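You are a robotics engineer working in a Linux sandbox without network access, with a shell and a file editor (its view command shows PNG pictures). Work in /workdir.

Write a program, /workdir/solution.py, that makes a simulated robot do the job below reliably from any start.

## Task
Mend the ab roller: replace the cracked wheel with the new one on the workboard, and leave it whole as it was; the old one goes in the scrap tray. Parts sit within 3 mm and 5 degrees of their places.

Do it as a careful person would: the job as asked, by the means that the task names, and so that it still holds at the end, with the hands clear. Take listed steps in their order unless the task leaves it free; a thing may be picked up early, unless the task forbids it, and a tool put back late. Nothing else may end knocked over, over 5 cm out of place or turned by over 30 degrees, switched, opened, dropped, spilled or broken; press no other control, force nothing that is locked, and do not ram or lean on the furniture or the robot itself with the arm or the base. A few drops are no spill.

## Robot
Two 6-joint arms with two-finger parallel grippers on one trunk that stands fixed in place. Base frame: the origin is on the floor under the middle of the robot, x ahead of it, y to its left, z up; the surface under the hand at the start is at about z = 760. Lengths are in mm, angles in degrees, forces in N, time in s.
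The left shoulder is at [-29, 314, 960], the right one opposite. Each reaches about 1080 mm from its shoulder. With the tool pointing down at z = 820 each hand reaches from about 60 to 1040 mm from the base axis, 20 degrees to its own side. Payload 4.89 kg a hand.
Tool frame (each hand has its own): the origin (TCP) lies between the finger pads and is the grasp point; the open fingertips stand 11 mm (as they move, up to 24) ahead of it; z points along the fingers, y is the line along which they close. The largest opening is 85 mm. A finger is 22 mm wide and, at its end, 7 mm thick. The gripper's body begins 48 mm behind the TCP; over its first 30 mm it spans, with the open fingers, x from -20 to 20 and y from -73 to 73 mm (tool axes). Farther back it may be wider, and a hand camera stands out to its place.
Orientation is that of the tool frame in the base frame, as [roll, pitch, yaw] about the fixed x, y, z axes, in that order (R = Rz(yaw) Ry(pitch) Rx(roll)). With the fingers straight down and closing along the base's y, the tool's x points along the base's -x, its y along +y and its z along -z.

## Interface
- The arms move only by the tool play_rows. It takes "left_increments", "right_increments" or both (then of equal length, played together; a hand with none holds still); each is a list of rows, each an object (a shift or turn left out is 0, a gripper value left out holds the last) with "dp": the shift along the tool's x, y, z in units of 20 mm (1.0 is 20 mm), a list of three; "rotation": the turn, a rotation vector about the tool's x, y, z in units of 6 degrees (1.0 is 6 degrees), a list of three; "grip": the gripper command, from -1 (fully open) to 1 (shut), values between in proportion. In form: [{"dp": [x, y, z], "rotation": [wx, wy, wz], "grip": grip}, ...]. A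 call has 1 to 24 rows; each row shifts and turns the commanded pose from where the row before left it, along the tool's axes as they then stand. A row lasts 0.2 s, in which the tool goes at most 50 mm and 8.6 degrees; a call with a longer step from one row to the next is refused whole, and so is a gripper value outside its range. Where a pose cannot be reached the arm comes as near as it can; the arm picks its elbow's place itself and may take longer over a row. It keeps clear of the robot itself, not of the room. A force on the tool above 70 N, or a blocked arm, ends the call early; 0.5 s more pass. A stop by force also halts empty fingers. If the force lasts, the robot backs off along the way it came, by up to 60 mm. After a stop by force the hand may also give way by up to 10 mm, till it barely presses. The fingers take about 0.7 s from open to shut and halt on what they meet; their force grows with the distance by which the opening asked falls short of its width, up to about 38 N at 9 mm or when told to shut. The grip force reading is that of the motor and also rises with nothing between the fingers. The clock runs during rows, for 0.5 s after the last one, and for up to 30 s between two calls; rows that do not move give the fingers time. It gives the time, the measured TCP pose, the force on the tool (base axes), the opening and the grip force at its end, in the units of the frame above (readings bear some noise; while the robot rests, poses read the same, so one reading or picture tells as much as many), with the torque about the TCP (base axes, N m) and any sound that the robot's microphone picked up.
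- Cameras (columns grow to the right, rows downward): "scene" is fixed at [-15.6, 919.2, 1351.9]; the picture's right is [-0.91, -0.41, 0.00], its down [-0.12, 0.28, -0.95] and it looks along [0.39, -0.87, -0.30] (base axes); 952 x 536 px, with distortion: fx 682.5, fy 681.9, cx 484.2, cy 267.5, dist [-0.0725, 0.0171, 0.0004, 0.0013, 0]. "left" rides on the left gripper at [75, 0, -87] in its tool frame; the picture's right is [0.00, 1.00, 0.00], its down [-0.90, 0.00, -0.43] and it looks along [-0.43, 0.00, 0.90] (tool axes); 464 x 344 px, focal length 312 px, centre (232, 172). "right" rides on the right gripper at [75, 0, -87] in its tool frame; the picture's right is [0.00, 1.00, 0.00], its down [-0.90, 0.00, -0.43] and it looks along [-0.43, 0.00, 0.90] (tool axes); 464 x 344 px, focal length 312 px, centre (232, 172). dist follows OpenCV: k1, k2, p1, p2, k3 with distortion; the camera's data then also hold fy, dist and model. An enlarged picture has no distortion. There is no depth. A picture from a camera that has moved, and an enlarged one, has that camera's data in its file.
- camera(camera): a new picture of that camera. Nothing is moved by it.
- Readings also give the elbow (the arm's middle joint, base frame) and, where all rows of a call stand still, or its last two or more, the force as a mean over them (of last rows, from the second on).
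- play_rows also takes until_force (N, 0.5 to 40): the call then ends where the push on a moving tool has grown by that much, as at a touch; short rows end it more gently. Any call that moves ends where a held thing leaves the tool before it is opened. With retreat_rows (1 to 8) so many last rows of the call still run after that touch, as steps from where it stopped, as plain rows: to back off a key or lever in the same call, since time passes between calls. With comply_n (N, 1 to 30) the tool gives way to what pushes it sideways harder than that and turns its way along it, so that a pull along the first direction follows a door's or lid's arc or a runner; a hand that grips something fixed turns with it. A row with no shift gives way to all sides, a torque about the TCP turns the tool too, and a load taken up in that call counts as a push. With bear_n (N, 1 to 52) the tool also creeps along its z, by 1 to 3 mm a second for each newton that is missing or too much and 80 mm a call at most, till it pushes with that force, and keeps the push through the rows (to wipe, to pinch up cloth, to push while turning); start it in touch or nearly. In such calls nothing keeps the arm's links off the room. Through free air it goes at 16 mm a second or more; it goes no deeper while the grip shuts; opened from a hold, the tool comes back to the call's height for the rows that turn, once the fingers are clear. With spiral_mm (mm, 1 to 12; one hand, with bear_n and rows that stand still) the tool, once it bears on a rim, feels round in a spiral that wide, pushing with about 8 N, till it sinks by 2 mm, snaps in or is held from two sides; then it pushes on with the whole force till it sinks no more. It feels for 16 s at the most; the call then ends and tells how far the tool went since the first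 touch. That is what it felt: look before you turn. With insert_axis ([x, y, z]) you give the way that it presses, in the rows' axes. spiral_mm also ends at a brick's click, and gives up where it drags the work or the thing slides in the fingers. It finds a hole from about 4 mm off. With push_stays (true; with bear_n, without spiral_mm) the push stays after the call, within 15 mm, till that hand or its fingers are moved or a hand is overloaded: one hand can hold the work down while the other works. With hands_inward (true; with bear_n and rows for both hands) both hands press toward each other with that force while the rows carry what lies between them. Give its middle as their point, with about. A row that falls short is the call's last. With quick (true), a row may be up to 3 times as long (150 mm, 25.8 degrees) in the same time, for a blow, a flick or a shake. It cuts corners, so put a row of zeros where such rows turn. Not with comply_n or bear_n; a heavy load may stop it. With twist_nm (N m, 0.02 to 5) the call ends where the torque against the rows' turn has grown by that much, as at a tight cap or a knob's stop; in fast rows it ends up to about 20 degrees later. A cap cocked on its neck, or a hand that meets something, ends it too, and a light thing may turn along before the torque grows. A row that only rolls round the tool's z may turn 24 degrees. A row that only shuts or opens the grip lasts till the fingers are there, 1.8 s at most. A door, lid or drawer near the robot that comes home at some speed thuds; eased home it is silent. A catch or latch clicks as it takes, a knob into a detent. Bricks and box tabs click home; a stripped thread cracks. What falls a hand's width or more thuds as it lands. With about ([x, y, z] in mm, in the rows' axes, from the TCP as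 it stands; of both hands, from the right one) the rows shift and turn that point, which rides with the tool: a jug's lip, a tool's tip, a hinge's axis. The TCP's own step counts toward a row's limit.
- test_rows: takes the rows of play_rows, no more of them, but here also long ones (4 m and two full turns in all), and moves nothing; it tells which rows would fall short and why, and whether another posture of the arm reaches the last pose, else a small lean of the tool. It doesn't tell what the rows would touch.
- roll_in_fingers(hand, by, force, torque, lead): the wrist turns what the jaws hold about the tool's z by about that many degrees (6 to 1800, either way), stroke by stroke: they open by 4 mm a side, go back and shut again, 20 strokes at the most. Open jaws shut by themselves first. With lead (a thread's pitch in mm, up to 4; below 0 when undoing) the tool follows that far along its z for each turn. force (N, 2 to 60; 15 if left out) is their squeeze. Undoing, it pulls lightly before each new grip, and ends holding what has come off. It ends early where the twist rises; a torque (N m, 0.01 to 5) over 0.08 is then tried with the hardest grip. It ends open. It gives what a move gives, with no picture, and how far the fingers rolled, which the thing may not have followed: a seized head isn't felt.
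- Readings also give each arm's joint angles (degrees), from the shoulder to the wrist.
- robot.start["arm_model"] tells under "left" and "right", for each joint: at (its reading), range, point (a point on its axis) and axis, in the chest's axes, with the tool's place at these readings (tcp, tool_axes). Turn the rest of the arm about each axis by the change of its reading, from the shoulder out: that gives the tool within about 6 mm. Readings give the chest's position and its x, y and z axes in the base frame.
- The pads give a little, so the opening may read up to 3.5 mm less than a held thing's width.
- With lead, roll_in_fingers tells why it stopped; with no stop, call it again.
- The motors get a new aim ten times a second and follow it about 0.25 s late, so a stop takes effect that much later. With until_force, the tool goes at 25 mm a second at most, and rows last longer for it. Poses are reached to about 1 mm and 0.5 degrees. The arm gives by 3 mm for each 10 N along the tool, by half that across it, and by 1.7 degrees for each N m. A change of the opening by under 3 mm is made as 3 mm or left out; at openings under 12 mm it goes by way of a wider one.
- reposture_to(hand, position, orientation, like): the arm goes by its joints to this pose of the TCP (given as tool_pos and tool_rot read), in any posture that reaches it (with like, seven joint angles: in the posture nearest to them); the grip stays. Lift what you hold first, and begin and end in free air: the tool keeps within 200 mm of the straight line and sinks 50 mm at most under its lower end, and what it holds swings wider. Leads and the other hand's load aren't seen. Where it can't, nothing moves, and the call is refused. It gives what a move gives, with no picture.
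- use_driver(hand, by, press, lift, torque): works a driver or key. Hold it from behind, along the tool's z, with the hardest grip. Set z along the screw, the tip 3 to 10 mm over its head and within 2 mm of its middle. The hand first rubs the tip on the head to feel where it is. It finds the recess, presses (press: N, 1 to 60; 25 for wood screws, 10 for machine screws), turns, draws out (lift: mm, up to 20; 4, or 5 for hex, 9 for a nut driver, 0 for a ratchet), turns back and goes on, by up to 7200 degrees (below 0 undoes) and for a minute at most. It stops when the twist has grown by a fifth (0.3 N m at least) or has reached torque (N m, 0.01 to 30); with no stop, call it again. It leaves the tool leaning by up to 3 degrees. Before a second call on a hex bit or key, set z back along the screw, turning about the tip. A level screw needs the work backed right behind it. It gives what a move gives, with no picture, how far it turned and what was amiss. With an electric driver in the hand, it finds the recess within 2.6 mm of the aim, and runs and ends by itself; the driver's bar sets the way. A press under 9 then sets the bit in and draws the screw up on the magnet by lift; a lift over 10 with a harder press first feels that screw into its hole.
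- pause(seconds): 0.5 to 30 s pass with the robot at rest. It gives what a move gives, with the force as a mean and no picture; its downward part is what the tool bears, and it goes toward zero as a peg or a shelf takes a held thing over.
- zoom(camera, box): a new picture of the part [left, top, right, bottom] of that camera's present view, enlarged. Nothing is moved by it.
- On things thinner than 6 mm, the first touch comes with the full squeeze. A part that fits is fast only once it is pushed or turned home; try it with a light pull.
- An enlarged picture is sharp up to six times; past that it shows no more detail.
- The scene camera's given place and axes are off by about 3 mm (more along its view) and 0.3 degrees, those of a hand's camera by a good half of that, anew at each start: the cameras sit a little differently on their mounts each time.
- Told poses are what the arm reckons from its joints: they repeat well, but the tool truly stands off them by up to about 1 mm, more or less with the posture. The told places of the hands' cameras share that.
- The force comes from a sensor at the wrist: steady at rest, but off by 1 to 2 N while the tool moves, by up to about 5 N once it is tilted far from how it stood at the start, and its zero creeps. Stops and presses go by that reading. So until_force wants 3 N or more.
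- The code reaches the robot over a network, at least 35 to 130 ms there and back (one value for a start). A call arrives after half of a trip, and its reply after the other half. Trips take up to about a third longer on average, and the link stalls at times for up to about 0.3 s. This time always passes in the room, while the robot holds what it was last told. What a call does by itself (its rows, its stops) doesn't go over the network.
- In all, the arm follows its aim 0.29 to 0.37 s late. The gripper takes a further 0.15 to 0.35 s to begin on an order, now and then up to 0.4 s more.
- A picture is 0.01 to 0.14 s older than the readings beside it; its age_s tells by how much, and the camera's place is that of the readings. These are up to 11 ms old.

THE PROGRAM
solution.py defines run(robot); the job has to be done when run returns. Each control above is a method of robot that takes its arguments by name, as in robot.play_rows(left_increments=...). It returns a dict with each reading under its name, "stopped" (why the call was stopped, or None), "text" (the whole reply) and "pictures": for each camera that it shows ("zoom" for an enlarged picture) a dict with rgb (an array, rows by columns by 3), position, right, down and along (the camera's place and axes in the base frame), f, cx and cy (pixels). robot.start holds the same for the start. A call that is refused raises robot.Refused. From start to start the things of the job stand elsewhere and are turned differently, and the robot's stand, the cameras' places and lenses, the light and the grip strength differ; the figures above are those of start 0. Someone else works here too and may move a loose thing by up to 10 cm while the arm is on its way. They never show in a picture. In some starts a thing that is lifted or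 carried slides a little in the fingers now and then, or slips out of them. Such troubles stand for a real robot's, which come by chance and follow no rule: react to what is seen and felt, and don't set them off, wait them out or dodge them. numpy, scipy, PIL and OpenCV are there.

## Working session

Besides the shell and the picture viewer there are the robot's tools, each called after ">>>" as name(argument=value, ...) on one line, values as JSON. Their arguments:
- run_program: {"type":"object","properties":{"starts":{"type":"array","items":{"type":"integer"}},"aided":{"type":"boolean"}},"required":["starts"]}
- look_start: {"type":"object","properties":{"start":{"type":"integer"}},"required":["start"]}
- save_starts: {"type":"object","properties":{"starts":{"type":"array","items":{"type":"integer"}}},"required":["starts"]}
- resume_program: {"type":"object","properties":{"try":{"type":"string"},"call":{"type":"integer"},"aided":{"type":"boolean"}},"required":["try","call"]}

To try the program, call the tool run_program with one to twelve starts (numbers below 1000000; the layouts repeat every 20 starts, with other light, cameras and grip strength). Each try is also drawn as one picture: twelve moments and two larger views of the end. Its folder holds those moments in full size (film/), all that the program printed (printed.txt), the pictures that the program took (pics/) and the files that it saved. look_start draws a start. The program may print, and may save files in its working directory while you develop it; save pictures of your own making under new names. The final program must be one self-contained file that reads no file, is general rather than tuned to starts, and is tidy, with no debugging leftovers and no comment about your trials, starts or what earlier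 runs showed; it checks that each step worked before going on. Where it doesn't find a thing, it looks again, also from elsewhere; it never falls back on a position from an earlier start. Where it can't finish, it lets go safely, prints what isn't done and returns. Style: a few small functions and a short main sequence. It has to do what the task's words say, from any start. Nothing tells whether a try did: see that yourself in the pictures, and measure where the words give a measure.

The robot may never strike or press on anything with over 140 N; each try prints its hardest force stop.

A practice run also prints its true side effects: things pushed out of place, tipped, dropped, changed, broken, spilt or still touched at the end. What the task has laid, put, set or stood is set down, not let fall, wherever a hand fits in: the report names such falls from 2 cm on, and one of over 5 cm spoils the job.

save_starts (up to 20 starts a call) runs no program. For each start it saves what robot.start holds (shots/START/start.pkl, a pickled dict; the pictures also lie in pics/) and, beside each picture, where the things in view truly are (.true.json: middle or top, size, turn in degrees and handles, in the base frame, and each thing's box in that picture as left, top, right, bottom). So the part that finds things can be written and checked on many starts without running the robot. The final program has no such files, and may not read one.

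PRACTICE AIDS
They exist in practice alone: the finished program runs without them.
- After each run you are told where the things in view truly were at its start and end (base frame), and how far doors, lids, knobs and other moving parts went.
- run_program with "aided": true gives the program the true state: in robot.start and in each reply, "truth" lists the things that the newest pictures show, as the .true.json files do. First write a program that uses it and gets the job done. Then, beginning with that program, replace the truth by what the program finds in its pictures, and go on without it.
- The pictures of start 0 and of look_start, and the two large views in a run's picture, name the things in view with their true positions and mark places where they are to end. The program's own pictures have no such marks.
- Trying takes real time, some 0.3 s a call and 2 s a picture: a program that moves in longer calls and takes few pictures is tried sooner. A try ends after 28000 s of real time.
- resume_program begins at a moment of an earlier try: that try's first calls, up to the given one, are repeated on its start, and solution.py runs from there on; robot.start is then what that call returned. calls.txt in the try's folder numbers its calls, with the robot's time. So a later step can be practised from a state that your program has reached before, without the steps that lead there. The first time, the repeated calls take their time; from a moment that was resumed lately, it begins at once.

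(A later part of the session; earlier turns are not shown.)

```bash
cd /workdir && ls && ls runs && cat main.py
```

```text
aided1.py
aided2.py
c1.py
c2.py
c3.py
c4.py
c5.py
dev_tail.py
ds.py
e2.py
eng.py
lib_head.py
main.py
mont.py
pics
runs
shots
solution.py
start0
t1.py
t2.py
t3.py
tab.py
v1.py
vis0.py
002_start1
003_start0
004_start0
005_start0
006_start0
007_start0
008_start1
008_start10
008_start2
008_start3
008_start4
008_start9
009_start11
009_start12
009_start13
009_start14
009_start5
009_start6
009_start7
009_start8
010_start15
011_start16
011_start17
011_start18
011_start19
012_start20
012_start21
012_start22
012_start23
012_start24
012_start25
012_start26
012_start27
012_start28
012_start29
012_start30
012_start31
"""Mend the ab roller: swap its cracked wheel for the new one and scrap the old one.

The right hand does the work and sees with its own camera, by fitting edge models of the
parts to its pictures. The left hand holds the roller down while the top grip is pulled
off. Lengths are in mm, angles in degrees, forces in N; poses are 4x4 in the base frame.
"""
from contextlib import suppress
from dataclasses import dataclass, replace

import cv2
import numpy as np
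from numpy.linalg import inv, norm
from scipy.spatial.transform import Rotation

TABLE = 760
OVERVIEW = TABLE + 450      # height from which a hand looks round, clear of everything
LEFT_REST = (380, 420, OVERVIEW)
SURVEY = [(x, y) for x in (560, 760, 360) for y in (-330, -80, 170, -580)]
NEARBY = [(0, 0), (0, -130), (0, 130), (-130, 0), (130, 0)]
TIP_OVER_WHEEL, GRIP_OVER_WHEEL = 60, 69    # above the middle of the roller's upper wheel
TIP_OVER_BOARD = 215
ATTEMPTS = 5
RANDOM = np.random.default_rng(0)


class Setback(Exception):
    """A step did not work."""


# ---- Poses ----

def frame(place=(0, 0, 0), turn=(0, 0, 0)):
    """Pose(s) from a place and a rotation vector."""
    place, turn = np.broadcast_arrays(np.asarray(place, float), np.asarray(turn, float))
    pose = np.tile(np.eye(4), place.shape[:-1] + (1, 1))
    pose[..., :3, :3] = Rotation.from_rotvec(turn.copy(), degrees=True).as_matrix()
    pose[..., :3, 3] = place
    return pose


def place_of(pose):
    return pose[..., :3, 3]


def turn_of(pose):
    return Rotation.from_matrix(pose[:3, :3]).as_rotvec(degrees=True)


def yaw_of(pose):
    return np.degrees(np.arctan2(pose[1, 0], pose[0, 0]))


def tilt_of(pose):
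    return np.degrees(np.arccos(min(pose[2, 2], 1)))


def raised(pose, by):
    return frame((0, 0, by)) @ pose


def at_height(pose, z):
    return raised(pose, z - pose[2, 3])


def spun(pose, by):
    return pose @ frame(turn=np.multiply.outer(by, (0, 0, 1)))


def upright(place, yaw):
    return frame(place, (0, 0, yaw))


def levelled(pose):
    """The pose without a tilt so small that it is only noise."""
    return upright(place_of(pose), yaw_of(pose)) if tilt_of(pose) < 3 else pose


def apart(a, b):
    """The level distance between two poses."""
    return norm((place_of(a) - place_of(b))[..., :2], axis=-1)


DOWN = frame(turn=(0, 180, 0))


# ---- Parts: edges are rows of a point and a direction, about the part's middle ----

def ring(radius, z, count):
    angle = (np.arange(count) + 0.5) * 2 * np.pi / count
    c, s = np.cos(angle), np.sin(angle)
    return np.c_[radius * c, radius * s, np.full(count, z), -s, c, np.zeros(count)]


def bars(start, end, y, z, count, every):
    bar = np.array([(x, y, z, 1, 0, 0) for x in np.linspace(start, end, count)]).reshape(-1, 3)
    return np.vstack([bar @ frame(turn=(0, 0, a))[:3, :3] for a in range(0, 360, every)]).reshape(-1, 6)


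@dataclass
class Shape:
    edges: np.ndarray
    least_match: float
    face: np.ndarray = None     # where its colour shows
    symmetry: float = 0.001     # it looks the same after this turn
    heading: float = -90        # the yaw at which the hand works on it
    half_height: float = 0
    hold: np.ndarray = None     # the pose of the tool that grasps it
    thickness: float = 0        # between the fingers
    opening: float = 85


WHEEL = Shape(np.vstack([ring(73.8, 10.5, 30), ring(66, 13, 60), ring(61, 13, 60), ring(60.8, -12.5, 60),
                         ring(18.8, 15, 36), ring(10.4, 15, 24),
                         bars(22, 56, 2.8, 11, 6, 60), bars(22, 56, -2.8, 11, 6, 60)]),
              0.65, ring(63.5, 13, 40), symmetry=60, half_height=15,
              hold=frame((42, 0, 14)) @ DOWN, thickness=6, opening=22)
GRIP = Shape(np.vstack([ring(25.2, -50, 48), ring(16.5, 51, 24), ring(15, 53, 24)]),
             0.55, ring(8, 53, 12), heading=90, half_height=53,
             hold=frame((0, 0, 18)) @ DOWN, thickness=34, opening=70)
HELD_GRIP = replace(GRIP, edges=GRIP.edges[(GRIP.edges[:, 2] < 0) | (GRIP.edges[:, 0] < -7)])
TRAY = Shape(bars(-75, 75, 88.5, 30, 32, 90), 1.0, ring(40, 0, 12), symmetry=90)
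AXLE_TIP = Shape(np.vstack([ring(8.2, 0.4, 36), ring(10, -2.4, 36)]), 0.9)


@dataclass(eq=False)
class Part:
    name: str
    shape: Shape
    colour: str
    pose: np.ndarray = None     # where it was last seen


def above(part):
    """The tool's pose from which it goes straight in to grasp the part."""
    return part.pose @ frame((0, 0, 35 + part.shape.half_height)) @ part.shape.hold


# ---- Seeing ----

class View:
    """One picture, as a field of edge directions that a shape's edges can be matched with."""

    def __init__(self, picture):
        self.rgb, self.eye = picture['rgb'], np.array(picture['position'], float)
        lens = [[picture['f'], 0, picture['cx'] - 0.5], [0, picture['f'], picture['cy'] - 0.5], [0, 0, 1]]
        self.lens = np.array(lens) @ np.array([picture['right'], picture['down'], picture['along']])
        image = cv2.GaussianBlur(np.sqrt(self.rgb.astype(np.float32)), (0, 0), 0.7)
        slope = cv2.Sobel(image, -1, 1, 0) + 1j * cv2.Sobel(image, -1, 0, 1)
        field = (slope ** 2).sum(2) / (cv2.GaussianBlur((abs(slope) ** 2).sum(2), (0, 0), 2) + 0.5)
        field = np.dstack([field.real, field.imag]).astype(np.float32)
        self.fields = {blur: cv2.GaussianBlur(field, (0, 0), blur) for blur in (4, 2, 1, 0.5)}

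    def project(self, edges, poses):
        """Pixels and picture directions of the edges, for each pose."""
        turn = self.lens @ poses[:, :3, :3]
        point = turn @ edges[:, :3].T + ((place_of(poses) - self.eye) @ self.lens.T)[:, :, None]
        along = turn @ edges[:, 3:].T
        u, v = (point[:, :2] / point[:, 2:]).astype(np.float32).swapaxes(0, 1)
        return u, v, along[:, 0] - u * along[:, 2], along[:, 1] - v * along[:, 2]

    def match(self, edges, poses, blur):
        """How well the picture's edges run along the given ones, for each pose."""
        scores = []
        for first in range(0, len(poses), 500):
            u, v, du, dv = self.project(edges, poses[first:first + 500])
            seen = cv2.remap(self.fields[blur], u, v, cv2.INTER_LINEAR)
            agree = seen[..., 0] * (dv * dv - du * du) - 2 * seen[..., 1] * du * dv
            scores.append((agree / (du * du + dv * dv + 1e-9)).mean(1))
        return np.concatenate(scores)

    def colour(self, shape, pose):
        u, v, _, _ = self.project(shape.face, pose[None])
        red, _, blue = cv2.remap(self.rgb, u, v, cv2.INTER_NEAREST)[0].T + 1.0
        ratio = np.percentile(blue / red, 70)
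        return 'blue' if ratio > 1.6 else 'red' if ratio < 0.55 else 'grey'

    def refine(self, shape, guesses, spread, blurs=(2, 1, 0.5)):
        """The best pose near any of the guesses (cross-entropy method), or None if it fits badly."""
        fits = []
        for guess in guesses:
            mean, scatter = np.zeros(6), np.diag(spread)
            for blur in np.repeat(blurs, 5):
                tries = mean + RANDOM.standard_normal((300, len(scatter))) @ scatter
                scores = self.match(shape.edges, guess @ frame(tries[:, :3], tries[:, 3:]), blur)
                best = tries[np.argsort(scores)[-30:]]
                mean, scatter = best.mean(0), (best - mean) / np.sqrt(len(best))
            fits.append(guess @ frame(mean[:3], mean[3:]))
        scores = self.match(shape.edges, np.array(fits), 0.5)
        if scores.max() < shape.least_match:
            return None
        pose = fits[scores.argmax()]
        return spun(pose, shape.symmetry * np.round((shape.heading - yaw_of(pose)) / shape.symmetry))

    def search(self, part, low, high, allowed):
        """The part's best pose between two heights, among those that are allowed, or None."""
        shape, found = part.shape, []
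        v, u = np.mgrid[:self.rgb.shape[0]:4, :self.rgb.shape[1]:4].reshape(2, -1)
        rays = np.c_[u, v, np.ones(len(u))] @ inv(self.lens).T
        poses = frame(np.vstack([self.eye + rays * (z - self.eye[2]) / rays[:, 2:] for z in np.arange(low, high, 10)]))
        poses = poses[allowed(poses)]
        if not len(poses):
            return None
        yaws = range(0, 90, 6) if shape is TRAY else [0]
        scores = np.max([self.match(shape.edges[::3], spun(poses, yaw), 2) for yaw in yaws], 0)
        sights = place_of(poses) - self.eye
        directions = sights / norm(sights, axis=1)[:, None]
        for _ in range(6):
            peak = scores.argmax()
            scores[norm(directions - directions[peak], axis=1) < 0.06] = -np.inf
            turned = spun(poses[peak], np.arange(0, shape.symmetry, 3))
            guess = turned[self.match(shape.edges, turned, 2).argmax()]
            found.append(self.refine(shape, frame(np.outer((-0.08, 0, 0.08), sights[peak])) @ guess, (3, 3, 5, 2, 2, 2)))
        found = [(pose, 0) for pose in found if pose is not None and low - 10 < pose[2, 3] < high + 10]
        if part.pose is not None:       # most likely it is still where it was
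            found.append((self.refine(shape, [part.pose], (3, 3, 3, 1, 1, 1)), 0.3))
        rated = [(self.match(shape.edges, pose[None], 0.5)[0] + bonus, pose) for pose, bonus in found
                 if pose is not None and allowed(pose) and self.colour(shape, pose) == part.colour]
        return max(rated, key=lambda entry: entry[0], default=(0, None))[1]


# ---- Moving ----

class Hand:
    def __init__(self, robot, side):
        self.robot, self.side, self.reading = robot, side, robot.start
        self.grasp = None       # the pose, in the tool frame, of the part that it carries

    def read(self, name):
        return self.reading[f'{self.side}_{name}']

    @property
    def pose(self):
        turn = Rotation.from_euler('xyz', self.read('tool_rot'), degrees=True)
        return frame(self.read('tool_pos'), turn.as_rotvec(degrees=True))

    def play(self, rows, **options):
        """Play the rows and tell whether they were stopped."""
        for first in range(0, len(rows), 24):
            self.reading = self.robot.play_rows(**{f'{self.side}_increments': rows[first:first + 24]}, **options)
            if self.reading['stopped']:
                return True
        return False

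    def rows_to(self, goal, step):
        """A straight way to the goal, on which the wrist never turns through its back."""
        start, end = (np.r_[place_of(pose), turn_of(pose @ DOWN)] for pose in (self.pose, goal))
        shift, turn = norm((end - start).reshape(2, 3), axis=1)
        if shift < 0.8 and turn < 0.8:
            return []
        count = int(max(shift / step, turn / 8)) + 1
        way = np.linspace(start, end, count + 1)
        poses = frame(way[:, :3], way[:, 3:]) @ DOWN
        return [{'dp': (place_of(row) / 20).tolist(), 'rotation': (turn_of(row) / 6).tolist()}
                for row in inv(poses[:-1]) @ poses[1:]]

    def move(self, goal, step=40):
        if self.play(self.rows_to(goal, step)) or norm(place_of(self.pose) - place_of(goal)) > 15:
            raise Setback(self.reading['stopped'] or f'the {self.side} hand fell short')

    def touch(self, goal, force):
        """Go gently towards the goal and tell whether something was met."""
        return self.play(self.rows_to(goal, 5), until_force=force)

    def descend(self, goal):
        """Go down to a goal in free air, gently over the last stretch."""
        if self.pose[2, 3] > goal[2, 3] + 70:
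            self.move(raised(goal, 50))
        if self.touch(goal, 8):
            raise Setback(self.reading['stopped'])

    def travel(self, goal, height):
        """Go up to the height, across, and down to the goal."""
        if self.pose[2, 3] < height - 5:
            self.move(at_height(self.pose, height))
        self.move(at_height(goal, max(height, goal[2, 3])))
        if goal[2, 3] < height - 2:
            self.descend(goal)

    def open(self, width):
        self.grasp = None
        self.play([{'grip': 1 - 2 * width / 85}])

    def look(self):
        return View(self.robot.camera(camera=self.side)['pictures'][self.side])

    def holds(self, part):
        return abs(self.read('gripper_width') - part.shape.thickness) < 2 + part.shape.thickness / 8

    def check_grasp(self, part):
        """See how the part sits in the fingers now: it may have slid, drooped or gone."""
        expected = part.pose if self.grasp is None else self.pose @ self.grasp
        shape = HELD_GRIP if part.shape is GRIP else part.shape
        guesses = [raised(expected, -slide) for slide in (0, 5, 10, 15)]
        pose = self.look().refine(shape, guesses, (3, 1.5, 3, 0.3, 3, 1), (4, 2, 1, 0.5))
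        if pose is None or not self.holds(part):
            raise Setback(f'the {part.name} is not properly in the fingers')
        part.pose, self.grasp = pose, inv(self.pose) @ pose


# ---- The job ----

class Mender:
    def __init__(self, robot):
        self.right, self.left = Hand(robot, 'right'), Hand(robot, 'left')
        self.good, self.cracked = Part('good wheel', WHEEL, 'blue'), Part('cracked wheel', WHEEL, 'grey')
        self.new, self.grip = Part('new wheel', WHEEL, 'blue'), Part('grip', GRIP, 'grey')
        self.tray = Part('scrap tray', TRAY, 'red')
        self.tip = None             # the top of the axle
        self.clear = OVERVIEW       # the height at which the empty hand travels

    def search_from(self, viewpoints, part, low, high, allowed):
        for viewpoint in viewpoints:
            with suppress(Setback):
                self.right.travel(viewpoint, viewpoint[2, 3])
                pose = self.right.look().search(part, low, high, allowed)
                if pose is not None:
                    part.pose = pose
                    return
        raise Setback(f'the {part.name} is not to be seen')

    def survey(self):
        """Find the roller, the new wheel and the tray before anything is touched."""
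        self.left.travel(frame(LEFT_REST) @ DOWN, OVERVIEW)
        viewpoints = [upright((x, y, OVERVIEW), GRIP.heading) @ DOWN for x, y in SURVEY]
        self.search_from(viewpoints, self.good, TABLE + 110, TABLE + 240, lambda poses: poses[..., 0, 3] > 0)
        for part, low in ((self.new, TABLE + 15), (self.tray, TABLE)):
            viewpoints.sort(key=lambda viewpoint: apart(viewpoint, self.right.pose))
            self.search_from(viewpoints, part, low, low + 70, lambda poses: apart(poses, self.good.pose) > 120)
        self.tip = raised(self.good.pose, TIP_OVER_WHEEL)
        self.find(self.good, GRIP.heading)
        self.good.pose = levelled(self.good.pose)
        self.tip = raised(self.good.pose, TIP_OVER_WHEEL)
        self.grip.pose = upright(place_of(raised(self.good.pose, GRIP_OVER_WHEEL)), GRIP.heading)
        self.cracked.pose = raised(self.good.pose, -2 * WHEEL.half_height)

    def find(self, part, heading=None):
        """Find the part again, at or round the place where it was last seen."""
        last, board = part.pose, self.tip[2, 3] - TIP_OVER_BOARD
        twins = [wheel.pose for wheel in (self.good, self.new) if wheel is not part and wheel.colour == part.colour]

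        def allowed(poses):
            z = poses[..., 2, 3]
            distinct = [(apart(poses, twin) > 120) | (abs(z - twin[2, 3]) > 20) for twin in twins]
            return np.all([apart(poses, last) < 250, (z < board + 90) | self.on_axle(poses), *distinct], axis=0)

        self.clear = self.tip[2, 3] + 115
        viewpoints = [upright((last[0, 3] + x, last[1, 3] + y, self.clear), heading or part.shape.heading)
                      @ frame((-25, 0, 0)) @ DOWN for x, y in NEARBY]
        low = board - 15 + part.shape.half_height
        self.search_from(viewpoints, part, low, low + (40 if part is self.tray else 200), allowed)

    def look_closely(self, part):
        """Measure the part from just above it, following it if it has shifted a little."""
        for _ in range(3):
            expected = part.pose
            self.right.descend(above(part))
            pose = self.right.look().refine(part.shape, [expected], (3, 3, 3, 1, 1, 1))
            if pose is None:
                break
            part.pose = levelled(pose)
            if apart(pose, expected) < 3:
                return
        raise Setback(f'the {part.name} is not where it was')

    def on_axle(self, pose):
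        return (apart(pose, self.tip) < 12) & (pose[..., 2, 3] > self.tip[2, 3] - 110)

    def aside(self, shape, distance, ahead):
        """A place to set a part down, on the roller's side that is away from the tray."""
        away = place_of(self.tip) - place_of(self.tray.pose)
        x, y = place_of(self.tip)[:2] + distance * away[:2] / norm(away[:2])
        return upright((x + ahead, y, self.tip[2, 3] - TIP_OVER_BOARD + shape.half_height + 5), shape.heading)

    def in_tray(self):
        self.find(self.tray)
        return upright(place_of(raised(self.tray.pose, WHEEL.half_height + 5)), WHEEL.heading)

    def on_seat(self, shape, seat):
        """The seat, centred under the axle's tip as seen from where the hand will thread the part."""
        for gap in (8, 30, 55):
            entry = upright(place_of(raised(self.tip, shape.half_height + gap)), yaw_of(seat))
            self.right.travel(entry @ shape.hold, self.clear)
            guesses = self.tip @ frame([(0, 0, 0), (4, 4, 0), (4, -4, 0), (-4, 4, 0), (-4, -4, 0)])
            tip = self.right.look().refine(AXLE_TIP, guesses, (2, 2, 0, 0, 0, 0))
            if tip is not None:
                self.tip = tip
                break
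        return upright((*place_of(self.tip)[:2], seat[2, 3]), yaw_of(seat))

    def take(self, part):
        hand = self.right
        hand.open(part.shape.opening)
        self.find(part)
        part.pose = levelled(part.pose)
        hand.travel(above(part), self.clear)
        self.look_closely(part)
        goal = part.pose @ part.shape.hold
        if hand.touch(goal, 8) and hand.pose[2, 3] > goal[2, 3] + 8:
            raise Setback(f'the fingers cannot get down to the {part.name}')
        hand.open(0)
        origin = part.pose
        hand.check_grasp(part)
        if part is self.grip and self.on_axle(origin):
            self.pull_off()
        return origin

    def pull_off(self):
        """Pull the grasped grip off the axle while the left fingertips press on a spoke."""
        right, left = self.right, self.left
        spoke = spun(self.good.pose, 60 * round((150 - yaw_of(self.good.pose)) / 60))
        press = spoke @ frame((48, 0, 12), (0, 0, 180)) @ frame(turn=(0, -40, 0)) @ DOWN @ frame((-11, 0, -24))
        standoff = spoke @ frame((60, 0, 80)) @ inv(spoke) @ press
        grasp, right.grasp = right.grasp, None
        try:
            left.open(0)
            left.move(standoff)
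            left.move(raised(press, 15), 20)
            if not left.touch(raised(press, -12), 8):
                raise Setback('the left hand missed the spoke')
            start, weight = right.pose, right.read('ft_force')[2]
            right.play(right.rows_to(raised(start, 30), 2.5))
            if abs(right.read('ft_force')[2] - weight) > 10 or not right.holds(self.grip):
                right.open(GRIP.opening)
                raise Setback('the grip does not come off')
            right.grasp = grasp
        finally:
            left.move(standoff)
            left.move(frame(LEFT_REST) @ DOWN)

    def put(self, part, target):
        """Carry the held part over the axle's height to the target, set it down and see that it is there."""
        hand, half = self.right, part.shape.half_height
        threading = self.on_axle(target)
        carry = self.tip[2, 3] + half + 25
        entry = carry - 17 if threading else target[2, 3] + 40
        hand.move(raised(hand.pose, carry - (hand.pose @ hand.grasp)[2, 3]), 15)
        hand.move(at_height(target, carry) @ inv(hand.grasp))
        for _ in range(2):
            hand.check_grasp(part)
            hand.descend(at_height(target, entry) @ inv(hand.grasp))
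        hanging = hand.read('ft_force')[2]
        self.lower(part, target, threading)
        if threading and part is self.grip:
            self.press_home(hanging)
        hand.open(part.shape.opening)
        hand.move(raised(hand.pose, 35 + half), 20)
        self.look_closely(part)
        twist = yaw_of(inv(target) @ part.pose)
        if apart(part.pose, target) > 10 or part.pose[2, 3] > target[2, 3] + 3 or threading and abs(twist) > 2.5:
            raise Setback(f'the {part.name} does not sit as it should')

    def lower(self, part, target, threading):
        """Lower the part till it rests; if it catches on the axle, feel for the way in."""
        hand = self.right
        for _ in range(3):
            touched = hand.touch(raised(hand.pose, target[2, 3] - 30 - (hand.pose @ hand.grasp)[2, 3]), 5)
            hand.check_grasp(part)
            if touched and part.pose[2, 3] < target[2, 3] + 4:
                return
            if threading:
                hand.play([{}] * 2, bear_n=8, spiral_mm=4, insert_axis=(-hand.pose[2, :3]).tolist())
        raise Setback(f'the {part.name} does not go down')

    def press_home(self, hanging):
        """Press the grip on; it is fast when a small lift takes the roller's weight along."""
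        hand = self.right
        for _ in range(3):
            hand.play([{}] * 12, bear_n=50)
            pressed = hand.pose
            for _ in range(12):     # the arm has to relax before the tool rises
                if hand.pose[2, 3] < pressed[2, 3] + 2:
                    hand.play(hand.rows_to(raised(hand.pose, 4), 2))
            fast = hanging - hand.read('ft_force')[2] > 3
            hand.touch(raised(pressed, -15), 8)
            if fast:
                return
        hand.open(GRIP.opening)
        raise Setback('the grip does not snap on')

    def let_go(self, part, origin):
        """After a setback: put back what is still held, open the fingers and rise."""
        hand = self.right
        if hand.grasp is not None and hand.holds(part):
            with suppress(Setback):
                self.put(part, origin)
        if hand.grasp is not None:
            if hand.holds(part):
                hand.touch(at_height(hand.pose, TABLE), 5)
            part.pose = upright(place_of(hand.pose @ hand.grasp), part.shape.heading)
        hand.open(part.shape.opening)
        hand.play(hand.rows_to(at_height(hand.pose, self.clear), 20))

    def transfer(self, part, destination):
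        """Take the part to where destination() says, starting over after a setback."""
        for _ in range(ATTEMPTS):
            origin = part.pose
            try:
                target = destination()
                origin = self.take(part)
                self.put(part, target)
                return
            except Setback as trouble:
                print(f'Setback with the {part.name}: {trouble}')
                self.let_go(part, origin)
        raise Setback(f'gave up on the {part.name}')


def run(robot):
    job = Mender(robot)
    grip, good, cracked, new = job.grip, job.good, job.cracked, job.new
    seats = {}

    def survey():
        job.survey()
        seats.update({part: part.pose for part in (grip, good, cracked)})

    steps = [
        ('find the parts', survey),
        ('take the grip off', lambda: job.transfer(grip, lambda: job.aside(GRIP, 152, 65))),
        ('take the good wheel off', lambda: job.transfer(good, lambda: job.aside(WHEEL, 290, 35))),
        ('scrap the cracked wheel', lambda: job.transfer(cracked, job.in_tray)),
        ('fit the new wheel', lambda: job.transfer(new, lambda: job.on_seat(WHEEL, seats[cracked]))),
        ('refit the good wheel', lambda: job.transfer(good, lambda: job.on_seat(WHEEL, seats[good]))),
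        ('refit the grip', lambda: job.transfer(grip, lambda: job.on_seat(GRIP, seats[grip]))),
    ]
    try:
        while steps:
            steps[0][1]()
            steps.pop(0)
        job.right.move(at_height(job.right.pose, OVERVIEW))
        print('The ab roller is mended.')
    except (Setback, robot.Refused) as trouble:
        print(f'Stopped: {trouble}. Not done: {", ".join(name for name, _ in steps)}.')
```

```bash
cd /workdir && cat dev_tail.py && ls runs/012_start21 runs/012_start21/pics runs/012_start21/film && cat runs/012_start21/log.txt | head -150
```

```text
# ================= development wrapper =================
import builtins, time
_run = run
LOG = open('log.txt', 'w')
def log(*a):
    builtins.print(*a, file=LOG); LOG.flush()
np.set_printoptions(precision=1, suppress=True, linewidth=200)
def P(pose): return 'None' if pose is None else '%s y%.1f t%.1f' % (place_of(pose), yaw_of(pose), tilt_of(pose))
TRUTH = []; NPIC = [0]; CALLS = [0]
class Spy:
    def __init__(s, r): s.r, s.start, s.Refused = r, r.start, r.Refused
    def play_rows(s, **k):
        r = s.r.play_rows(**k); CALLS[0] += 1
        side = 'left' if 'left_increments' in k else 'right'; rows = k[side + '_increments']
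        o = {a: b for a, b in k.items() if 'incr' not in a}
        log('  #%d %s n%d %s %s -> t%.0f %s %s F%s w%s %s' % (CALLS[0], side[0], len(rows), rows[0].get('grip', ''), o or '', r['t'], r[side + '_tool_pos'], r[side + '_tool_rot'], r[side + '_ft_force'], r[side + '_gripper_width'], (r['stopped'] or '')[:110]))
        if 'spiral_mm' in k: builtins.print('   spiral', r[side + '_tool_pos'][2], (r['stopped'] or '')[:100])
        if 'heard' in r['text']: log('     ', [l for l in r['text'].split('\n') if 'heard' in l])
        return r
    def camera(s, **k):
        r = s.r.camera(**k); CALLS[0] += 1; NPIC[0] += 1
        TRUTH[:] = r.get('truth', []); log('  #%d picture' % CALLS[0])
        return r
def near_truth(shape, pose):
    names = {id(WHEEL): 'wheel', id(GRIP): 'grip', id(HELD_GRIP): 'grip', id(TRAY): 'scrap', id(AXLE_TIP): 'axle'}
    c = [t for t in TRUTH if names.get(id(shape), 'grip') in t['name']]
    if not c or pose is None: return ''
    t = min(c, key=lambda t: norm(np.array(t.get('centre', t.get('top'))) - place_of(pose)))
    return 'err %s truth y%s t%s' % (place_of(pose) - t.get('centre', t.get('top')), t.get('yaw'), t.get('tilt'))
_refine, _search, DEPTH = View.refine, View.search, [0]
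def refine(s, shape, *a, **k):
    p = _refine(s, shape, *a, **k)
    if not DEPTH[0]: log('    refine', P(p), '' if p is None else 's%.2f' % s.match(shape.edges, p[None], .5)[0], near_truth(shape, p))
    return p
def search(s, part, *a, **k):
    DEPTH[0] += 1; t = time.time(); p = _search(s, part, *a, **k); DEPTH[0] -= 1
    log('    search', part.name, P(p), '' if p is None else 's%.2f' % s.match(part.shape.edges, p[None], .5)[0], near_truth(part.shape, p), '%.1fs' % (time.time() - t))
    return p
View.refine, View.search = refine, search
def wrap(name):
    f = getattr(Mender, name)
    def g(s, *a, **k):
        log(name, *[x.name for x in a if isinstance(x, Part)]); return f(s, *a, **k)
    setattr(Mender, name, g)
for n in ('take', 'put', 'let_go', 'pull_off', 'press_home', 'on_seat', 'lower'): wrap(n)
def print(*a):
    log('PRINT', *a); builtins.print(' '.join(map(str, a))[:170], '#%d' % CALLS[0])
def run(robot):
    _run(Spy(robot))
runs/012_start21:
calls.txt
film
film.png
log.txt
pics
printed.txt
solution.py

runs/012_start21/film:
00_0s.png
01_18s.png
02_30s.png
03_52s.png
04_71s.png
05_91s.png
06_106s.png
07_131s.png
08_155s.png
09_187s.png
10_210s.png
11_249s.png

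runs/012_start21/pics:
000_left.json
000_left.png
000_right.json
000_right.png
000_scene.json
000_scene.png
006_right.json
006_right.png
007_right.json
007_right.png
009_right.json
009_right.png
012_right.json
012_right.png
015_right.json
015_right.png
019_right.json
019_right.png
023_right.json
023_right.png
036_right.json
036_right.png
040_right.json
040_right.png
043_right.json
043_right.png
048_right.json
048_right.png
054_right.json
054_right.png
059_right.json
059_right.png
062_right.json
062_right.png
066_right.json
066_right.png
070_right.json
070_right.png
073_right.json
073_right.png
078_right.json
078_right.png
082_right.json
082_right.png
085_right.json
085_right.png
088_right.json
088_right.png
090_right.json
090_right.png
093_right.json
093_right.png
095_right.json
095_right.png
100_right.json
100_right.png
104_right.json
104_right.png
106_right.json
106_right.png
108_right.json
108_right.png
111_right.json
111_right.png
113_right.json
113_right.png
117_right.json
117_right.png
121_right.json
121_right.png
123_right.json
123_right.png
125_right.json
125_right.png
128_right.json
128_right.png
130_right.json
130_right.png
134_right.json
134_right.png
137_right.json
137_right.png
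139_right.json
139_right.png
142_right.json
142_right.png
144_right.json
144_right.png
146_right.json
146_right.png
150_right.json
150_right.png
153_right.json
153_right.png
155_right.json
155_right.png
158_right.json
158_right.png
160_right.json
160_right.png
162_right.json
162_right.png
  #1 l n2   -> t1 [474.5, 7.6, 1210.4] [-179.9, 0.0, -179.9] F[0.4, -0.6, -0.4] w85.1 
  #2 l n11   -> t4 [379.4, 419.3, 1209.7] [-179.7, 0.1, -179.9] F[0.1, -0.7, 0.0] w85.1 
  #3 r n1   -> t5 [473.6, -361.2, 1209.7] [180.0, 0.0, -180.0] F[-0.4, -0.1, -0.3] w85.1 
  #4 r n12   -> t8 [560.3, -329.8, 1210.1] [179.8, 0.0, -89.9] F[-0.1, 0.1, -1.1] w85.1 
  #5 picture
    search good wheel [ 614.7 -304.6  929.5] y-89.9 t0.4 s0.93 err [-0.3  0.4  0.5] truth y-90.0 t0 11.9s
  #6 picture
    search new wheel [ 624.6 -118.8  813.9] y-76.2 t0.6 s1.17 err [-0.4  1.2 -0.1] truth y-76.0 t0 11.3s
  #7 picture
    search scrap tray [624.4  53.7 798. ] y-89.9 t0.4 s1.92 err [ -8.6 -18.3  20. ] truth y-90.0 tNone 14.5s
  #8 r n3   -> t18 [614.4, -329.8, 1104.3] [-179.9, 0.2, -89.9] F[-0.5, 0.3, 0.1] w85.1 
  #9 picture
    search good wheel [ 615.  -304.8  928.6] y-89.9 t0.3 s0.97 err [-0.   0.2 -0.4] truth y-90.0 t0 7.2s
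take grip
  #10 r n1 -0.6470588235294117  -> t22 [614.4, -329.8, 1104.5] [-179.8, 0.2, -89.9] F[-0.8, 0.4, 0.3] w70.4 
  #11 r n1   -> t23 [615.2, -330.1, 1103.6] [180.0, -0.2, -90.4] F[-0.6, -0.4, 0.0] w70.0 
  #12 picture
    search grip [ 614.9 -304.   996.4] y90.0 t0.1 s0.94 err [-0.1  1.  -1.6] truth y-90.0 t0 1.9s
  #13 r n1   -> t24 [615.2, -303.9, 1103.7] [-180.0, -0.3, -89.9] F[0.1, 0.1, 0.3] w70.4 
  #14 r n1  {'until_force': 8} -> t25 [614.3, -303.7, 1102.3] [-179.8, 0.2, -89.9] F[-0.3, 1.0, 0.0] w70.0 
  #15 picture
    refine [ 614.8 -303.9  996.4] y90.0 t0.2 s0.78 err [-0.2  1.1 -1.6] truth y-90.0 t0
  #16 r n18  {'until_force': 8} -> t30 [614.6, -303.5, 1014.4] [-179.8, 0.2, -89.9] F[-1.0, 0.1, -0.3] w70.0 
  #17 r n1 1.0  -> t32 [614.6, -303.4, 1014.9] [179.9, 0.1, -89.9] F[0.0, 0.2, 2.3] w36.3 
  #18 picture
    refine [ 614.6 -304.7  997.6] y90.0 t0.1 s0.95 err [-0.4  0.3 -0.4] truth y-90.0 t0
pull_off
  #19 l n1 1.0  -> t34 [379.5, 419.4, 1209.8] [-179.9, 0.0, -179.9] F[0.1, -0.9, -0.3] w0.0 
  #20 l n18   -> t39 [512.7, -247.1, 1044.5] [179.6, 39.8, 149.7] F[-0.9, 1.0, -0.5] w0.0 
  #21 l n5   -> t40 [568.4, -277.1, 981.3] [-179.9, 40.2, 150.1] F[-1.3, 0.5, -0.5] w0.0 
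  #22 l n6  {'until_force': 8} -> t43 [567.2, -277.8, 962.8] [-179.6, 40.3, 150.3] F[-0.7, 0.0, 0.2] w0.0 stopped in row 6 (left hand): the force on the tool changed by as much as was asked; the commanded pose now li
  #23 r n13   -> t46 [615.0, -303.4, 1044.9] [179.9, 0.1, -89.9] F[-0.5, -0.8, -1.0] w36.1 
      ['heard: pop']
  #24 l n3   -> t47 [516.3, -247.6, 1045.8] [179.7, 39.6, 149.9] F[-0.8, 0.4, -0.9] w0.0 
  #25 l n18   -> t52 [376.8, 418.1, 1208.2] [-179.5, 0.3, -179.7] F[-0.3, -0.9, 0.0] w0.0 
put grip
  #26 r n3   -> t53 [614.7, -303.5, 1083.4] [179.9, 0.1, -89.9] F[-0.5, -0.6, -0.6] w36.1 
  #27 r n5   -> t55 [676.0, -455.3, 1084.3] [179.9, 0.1, -89.9] F[-0.2, -0.3, -0.9] w36.1 
  #28 picture
    refine [ 676.2 -456.8 1067.1] y90.0 t0.2 s1.45 err [0.2 0.2 0.1] truth y-90.0 t0
  #29 r n4   -> t57 [676.2, -455.4, 938.9] [179.9, 0.1, -89.9] F[-0.2, -0.5, -0.3] w36.1 
  #30 r n11  {'until_force': 8} -> t60 [675.6, -456.1, 887.8] [179.6, -0.4, -89.9] F[0.1, 0.0, -1.0] w36.1 
  #31 picture
    refine [ 675.8 -457.6  870.5] y90.0 t0.3 s1.44 err [-0.2  0.4  0.5] truth y-90.0 t1
  #32 r n1  {'until_force': 8} -> t61 [676.1, -455.1, 888.6] [179.8, 0.1, -89.9] F[-0.6, -0.1, -0.7] w36.1 
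lower grip
  #33 r n14  {'until_force': 5} -> t64 [675.5, -454.8, 844.3] [179.8, 0.1, -89.9] F[-0.1, 0.1, 1.0] w36.1 stopped in row 12 (right hand): the force on the tool changed by as much as was asked; the commanded pose now 
  #34 picture
    refine [ 675.4 -456.1  827.3] y90.0 t0.2 s1.45 err [-0.6 -0.1  0.3] truth y-90.0 t0
  #35 r n1 -0.6470588235294117  -> t65 [675.5, -454.7, 844.4] [179.8, 0.1, -89.9] F[-0.2, 0.2, 0.1] w70.4 
  #36 r n5   -> t67 [675.5, -454.8, 932.4] [179.8, 0.1, -89.9] F[-0.6, 0.1, -0.2] w70.4 
  #37 r n1  {'until_force': 8} -> t68 [675.2, -456.8, 933.5] [179.8, 0.2, -89.9] F[0.1, 1.0, -0.6] w70.4 
  #38 picture
    refine [ 675.5 -455.5  826.4] y90.0 t0.2 s1.52 err [-0.5  0.5 -0.6] truth y-90.0 t0
take good wheel
  #39 r n1 0.48235294117647054  -> t70 [675.2, -456.5, 933.2] [179.8, 0.1, -89.9] F[-0.2, 1.0, -0.5] w22.0 
  #40 r n5   -> t72 [675.2, -457.2, 1103.7] [179.9, 0.1, -89.9] F[0.2, 0.3, -0.2] w22.0 
  #41 r n23   -> t77 [615.1, -280.4, 1104.1] [179.8, 0.0, 89.8] F[-0.2, -0.2, 0.5] w22.0 
  #42 picture
    search good wheel [ 616.  -305.7  928.2] y-89.8 t0.4 s1.24 err [ 0.   0.3 -0.8] truth y-90.0 t0 2.2s
  #43 r n2   -> t80 [616.7, -346.9, 1103.5] [-179.8, -0.4, 90.4] F[-0.3, 0.4, 0.3] w22.0 
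  #44 r n2   -> t81 [616.4, -348.6, 1042.7] [-180.0, 0.4, 90.4] F[-0.7, -0.1, 0.0] w22.0 
  #45 r n11  {'until_force': 8} -> t84 [616.4, -347.8, 991.7] [179.8, -0.1, 90.4] F[-0.4, -0.2, 0.1] w22.0 
  #46 picture
    refine [ 615.7 -306.3  928.3] y-89.7 t0.3 s1.09 err [-0.3 -0.3 -0.7] truth y-90.0 t0
  #47 r n10  {'until_force': 8} -> t87 [615.1, -348.4, 943.4] [-179.8, -0.2, 90.1] F[-0.9, -0.6, 0.3] w22.0 
  #48 r n1 1.0  -> t88 [615.1, -348.5, 943.4] [-179.9, -0.2, 90.0] F[-0.5, -0.6, -0.1] w5.9 
  #49 picture
    refine [ 614.8 -306.2  928.5] y-90.0 t0.3 s0.89 err [-0.2 -0.2 -0.5] truth y-90.0 t0
put good wheel
  #50 r n7   -> t91 [615.3, -348.3, 1043.9] [-179.9, -0.1, 90.0] F[-0.2, 0.5, -1.6] w5.9 
  #51 r n8   -> t93 [642.3, -637.3, 1042.0] [-179.8, -0.1, 90.1] F[0.1, -0.2, -1.8] w5.9 
      ['heard: thud, thud']
  #52 picture
    refine [ 642.2 -594.9 1025.5] y-89.8 t2.5 s1.04 err [ 0.2 -0.9 -0.5] truth y-90.0 t2
  #53 r n4   -> t96 [642.8, -636.9, 898.3] [179.9, -2.9, 90.0] F[-0.1, -0.2, -1.2] w5.9 
  #54 r n11  {'until_force': 8} -> t98 [642.2, -637.7, 848.9] [179.9, -2.9, 90.0] F[-0.4, -0.1, -1.2] w5.9 
  #55 picture
    refine [ 641.8 -594.2  834.5] y-89.8 t0.4 s1.13 err [-0.2 -0.2 -0.5] truth y-90.0 t1
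  #56 r n1  {'until_force': 8} -> t100 [642.2, -637.6, 848.3] [-179.9, -2.4, 89.5] F[-0.1, 0.5, -1.1] w5.9 
lower good wheel
  #57 r n14  {'until_force': 5} -> t103 [642.4, -637.8, 789.5] [-179.9, -2.4, 89.5] F[0.0, -0.1, -1.6] w5.9 stopped in row 14 (right hand): the force on the tool changed by as much as was asked; the commanded pose now 
  #58 picture
    refine [ 642.3 -594.5  775. ] y-90.2 t0.2 s1.09 err [ 0.3 -0.5 -0. ] truth y-90.0 t0
  #59 r n1 0.48235294117647054  -> t106 [642.4, -637.9, 789.3] [-179.9, -2.4, 89.5] F[-0.3, -0.1, 0.1] w22.0 
  #60 r n3   -> t107 [641.9, -637.6, 839.0] [-179.9, -2.4, 89.5] F[0.0, -0.2, -0.3] w22.0 
  #61 r n1  {'until_force': 8} -> t108 [642.5, -636.6, 839.7] [-180.0, -0.1, 90.0] F[-0.6, -0.2, -0.7] w22.0 
  #62 picture
    refine [ 642.1 -594.7  774.4] y-90.3 t0.1 s1.25 err [ 0.1 -0.7 -0.6] truth y-90.0 t0
  #63 r n7   -> t110 [642.4, -636.3, 1103.3] [-180.0, -0.1, 90.0] F[-0.1, -0.2, -0.4] w22.0 
  #64 r n18   -> t115 [626.5, 78.6, 1102.7] [-180.0, 0.3, 90.0] F[-0.3, 0.2, 0.1] w22.0 
  #65 picture
    search scrap tray [631.4  74.4 780. ] y-89.9 t2.7 s1.80 err [-1.6  2.4  2. ] truth y-90.0 tNone 1.2s
take cracked wheel
  #66 r n1 0.48235294117647054  -> t117 [626.7, 78.6, 1102.5] [-180.0, 0.2, 90.0] F[-0.3, -0.1, -0.3] w22.0 
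  #67 r n9   -> t120 [613.6, -280.0, 1103.0] [-180.0, 0.0, 90.0] F[-0.6, 0.3, -1.2] w22.0 
  #68 picture
    search cracked wheel None   2.9s
  #69 r n4   -> t123 [614.8, -410.1, 1103.8] [180.0, -0.2, 90.0] F[-0.6, 0.1, -0.4] w22.0 
  #70 picture
    search cracked wheel None   2.0s
  #71 r n7   -> t128 [615.6, -149.7, 1102.2] [180.0, 0.4, 89.9] F[-0.7, 0.5, 0.0] w22.0 
  #72 picture
    search cracked wheel None   2.1s
  #73 r n5   -> t131 [483.9, -279.1, 1103.2] [179.8, 0.0, 90.0] F[-0.1, 0.3, 0.0] w22.0 
  #74 picture
    search cracked wheel None   2.8s
  #75 r n7   -> t135 [745.6, -280.3, 1102.5] [-179.6, -0.2, 90.0] F[0.0, 0.6, -0.7] w22.0 
  #76 picture
    search cracked wheel None   1.8s
PRINT Setback with the cracked wheel: the cracked wheel is not to be seen
let_go cracked wheel
  #77 r n1 0.48235294117647054  -> t138 [745.5, -280.3, 1102.4] [-179.8, -0.2, 90.0] F[-0.5, 0.0, 0.0] w22.0 
  #78 r n1   -> t139 [745.5, -280.1, 1103.9] [-179.8, -0.2, 90.0] F[0.0, 0.0, -0.2] w22.0 
  #79 r n10   -> t142 [631.8, 100.0, 1103.4] [-179.9, 0.1, 90.0] F[-0.5, 0.1, -0.1] w22.0 
  #80 picture
    search scrap tray [631.8  75.1 779.6] y-89.6 t4.1 s1.69 err [-1.2  3.1  1.6] truth y-90.0 tNone 1.5s
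take cracked wheel
  #81 r n1 0.48235294117647054  -> t144 [631.8, 99.8, 1103.4] [-179.8, 0.0, 90.0] F[-0.4, 0.1, -0.4] w22.0 
  #82 r n10   -> t147 [614.0, -280.5, 1103.5] [179.6, -0.2, 90.0] F[-0.6, -0.1, 0.0] w22.0 
  #83 picture
    search cracked wheel None   1.9s
  #84 r n4   -> t151 [615.2, -410.1, 1103.8] [-179.7, 0.0, 90.0] F[-0.4, 0.2, -0.5] w22.0 
  #85 picture
    search cracked wheel None   2.6s
  #86 r n7   -> t155 [615.1, -149.0, 1102.5] [179.8, 0.3, 90.0] F[-1.1, -0.1, -0.4] w22.0 
  #87 picture
    search cracked wheel None   2.1s
  #88 r n5   -> t159 [484.9, -279.8, 1103.8] [-180.0, -0.3, 90.0] F[-0.6, 0.1, 0.0] w22.0 
  #89 picture
    search cracked wheel None   2.3s
  #90 r n7   -> t163 [746.0, -280.6, 1103.6] [-179.8, 0.0, 90.0] F[-1.1, -0.1, -0.1] w22.0 
  #91 picture
    search cracked wheel None   2.4s
PRINT Setback with the cracked wheel: the cracked wheel is not to be seen
let_go cracked wheel
  #92 r n1 0.48235294117647054  -> t166 [746.1, -280.7, 1103.5] [-179.9, 0.1, 90.0] F[-0.9, 0.5, -0.6] w22.0 
  #93 r n10   -> t169 [632.5, 100.6, 1103.3] [-179.9, 0.1, 90.0] F[-0.6, -0.8, -0.1] w22.0 
  #94 picture
    search scrap tray [631.6  74.8 780. ] y-89.9 t4.0 s1.68 err [-1.4  2.8  2. ] truth y-90.0 tNone 1.2s
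take cracked wheel
  #95 r n1 0.48235294117647054  -> t172 [632.5, 100.6, 1103.3] [-179.9, 0.1, 90.0] F[-0.6, -0.9, -0.4] w22.0 
  #96 r n10   -> t175 [614.2, -279.0, 1103.0] [-179.9, 0.2, 90.0] F[-0.1, -0.3, 0.3] w22.0 
  #97 picture
    search cracked wheel None   4.5s
  #98 r n4   -> t179 [614.4, -409.6, 1103.3] [179.8, -0.4, 90.1] F[-0.5, 0.0, 0.2] w22.0 
  #99 picture
    search cracked wheel None   2.5s
  #100 r n7   -> t183 [615.9, -149.8, 1103.0] [179.9, 0.0, 90.0] F[-0.2, -0.3, -0.1] w22.0 
  #101 picture
```

```bash
cd /workdir && cat runs/012_start21/calls.txt | sed -n 36,70p | cut -c1-220; cat runs/012_start21/printed.txt; cat mont.py; python3 mont.py /tmp/m1.png 3 400 runs/012_start21/pics/0{48,54,59,62,66,70}_right.png
```

```text
36 67.0 s play_rows
37 68.0 s play_rows
38 68.1 s camera
39 69.7 s play_rows
40 71.5 s play_rows
41 76.9 s play_rows
42 76.9 s camera
43 80.0 s play_rows
44 81.1 s play_rows
45 84.1 s play_rows
46 84.2 s camera
47 87.1 s play_rows
48 88.4 s play_rows
49 88.5 s camera
50 91.0 s play_rows
51 93.4 s play_rows
52 93.5 s camera
53 95.5 s play_rows
54 98.5 s play_rows
55 98.6 s camera
56 99.9 s play_rows
57 103.3 s play_rows
58 103.3 s camera
59 105.7 s play_rows
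60 107.0 s play_rows
61 108.0 s play_rows
62 108.1 s camera
63 110.4 s play_rows
64 114.8 s play_rows
65 114.8 s camera
66 117.0 s play_rows
67 119.6 s play_rows
68 119.7 s camera
69 123.4 s play_rows
70 123.5 s camera
Setback with the cracked wheel: the cracked wheel is not to be seen #76
Setback with the cracked wheel: the cracked wheel is not to be seen #91
Setback with the cracked wheel: the cracked wheel is not to be seen #105
Setback with the cracked wheel: the cracked wheel is not to be seen #119
Setback with the cracked wheel: the cracked wheel is not to be seen #133
Stopped: gave up on the cracked wheel. Not done: scrap the cracked wheel, fit the new wheel, refit the good wheel, refit the grip. #134
import sys,cv2,numpy as np
out=sys.argv[1]; cols=int(sys.argv[2]); H=int(sys.argv[3]); fs=sys.argv[4:]
ims=[]
for f in fs:
    im=cv2.imread(f); s=H/im.shape[0]
    im=cv2.resize(im,None,fx=s,fy=s,interpolation=cv2.INTER_CUBIC if s>1 else cv2.INTER_AREA)[:H]
    cv2.putText(im,'/'.join(f.split('/')[-3::2])[:-4],(4,14),0,0.45,(0,255,255),1)
    ims.append(im)
W=max(i.shape[1] for i in ims)
ims=[cv2.copyMakeBorder(i,0,H-i.shape[0],0,W-i.shape[1],0) for i in ims]
while len(ims)%cols: ims.append(np.zeros_like(ims[0]))
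cv2.imwrite(out,np.vstack([np.hstack(ims[i:i+cols]) for i in range(0,len(ims),cols)]))
```

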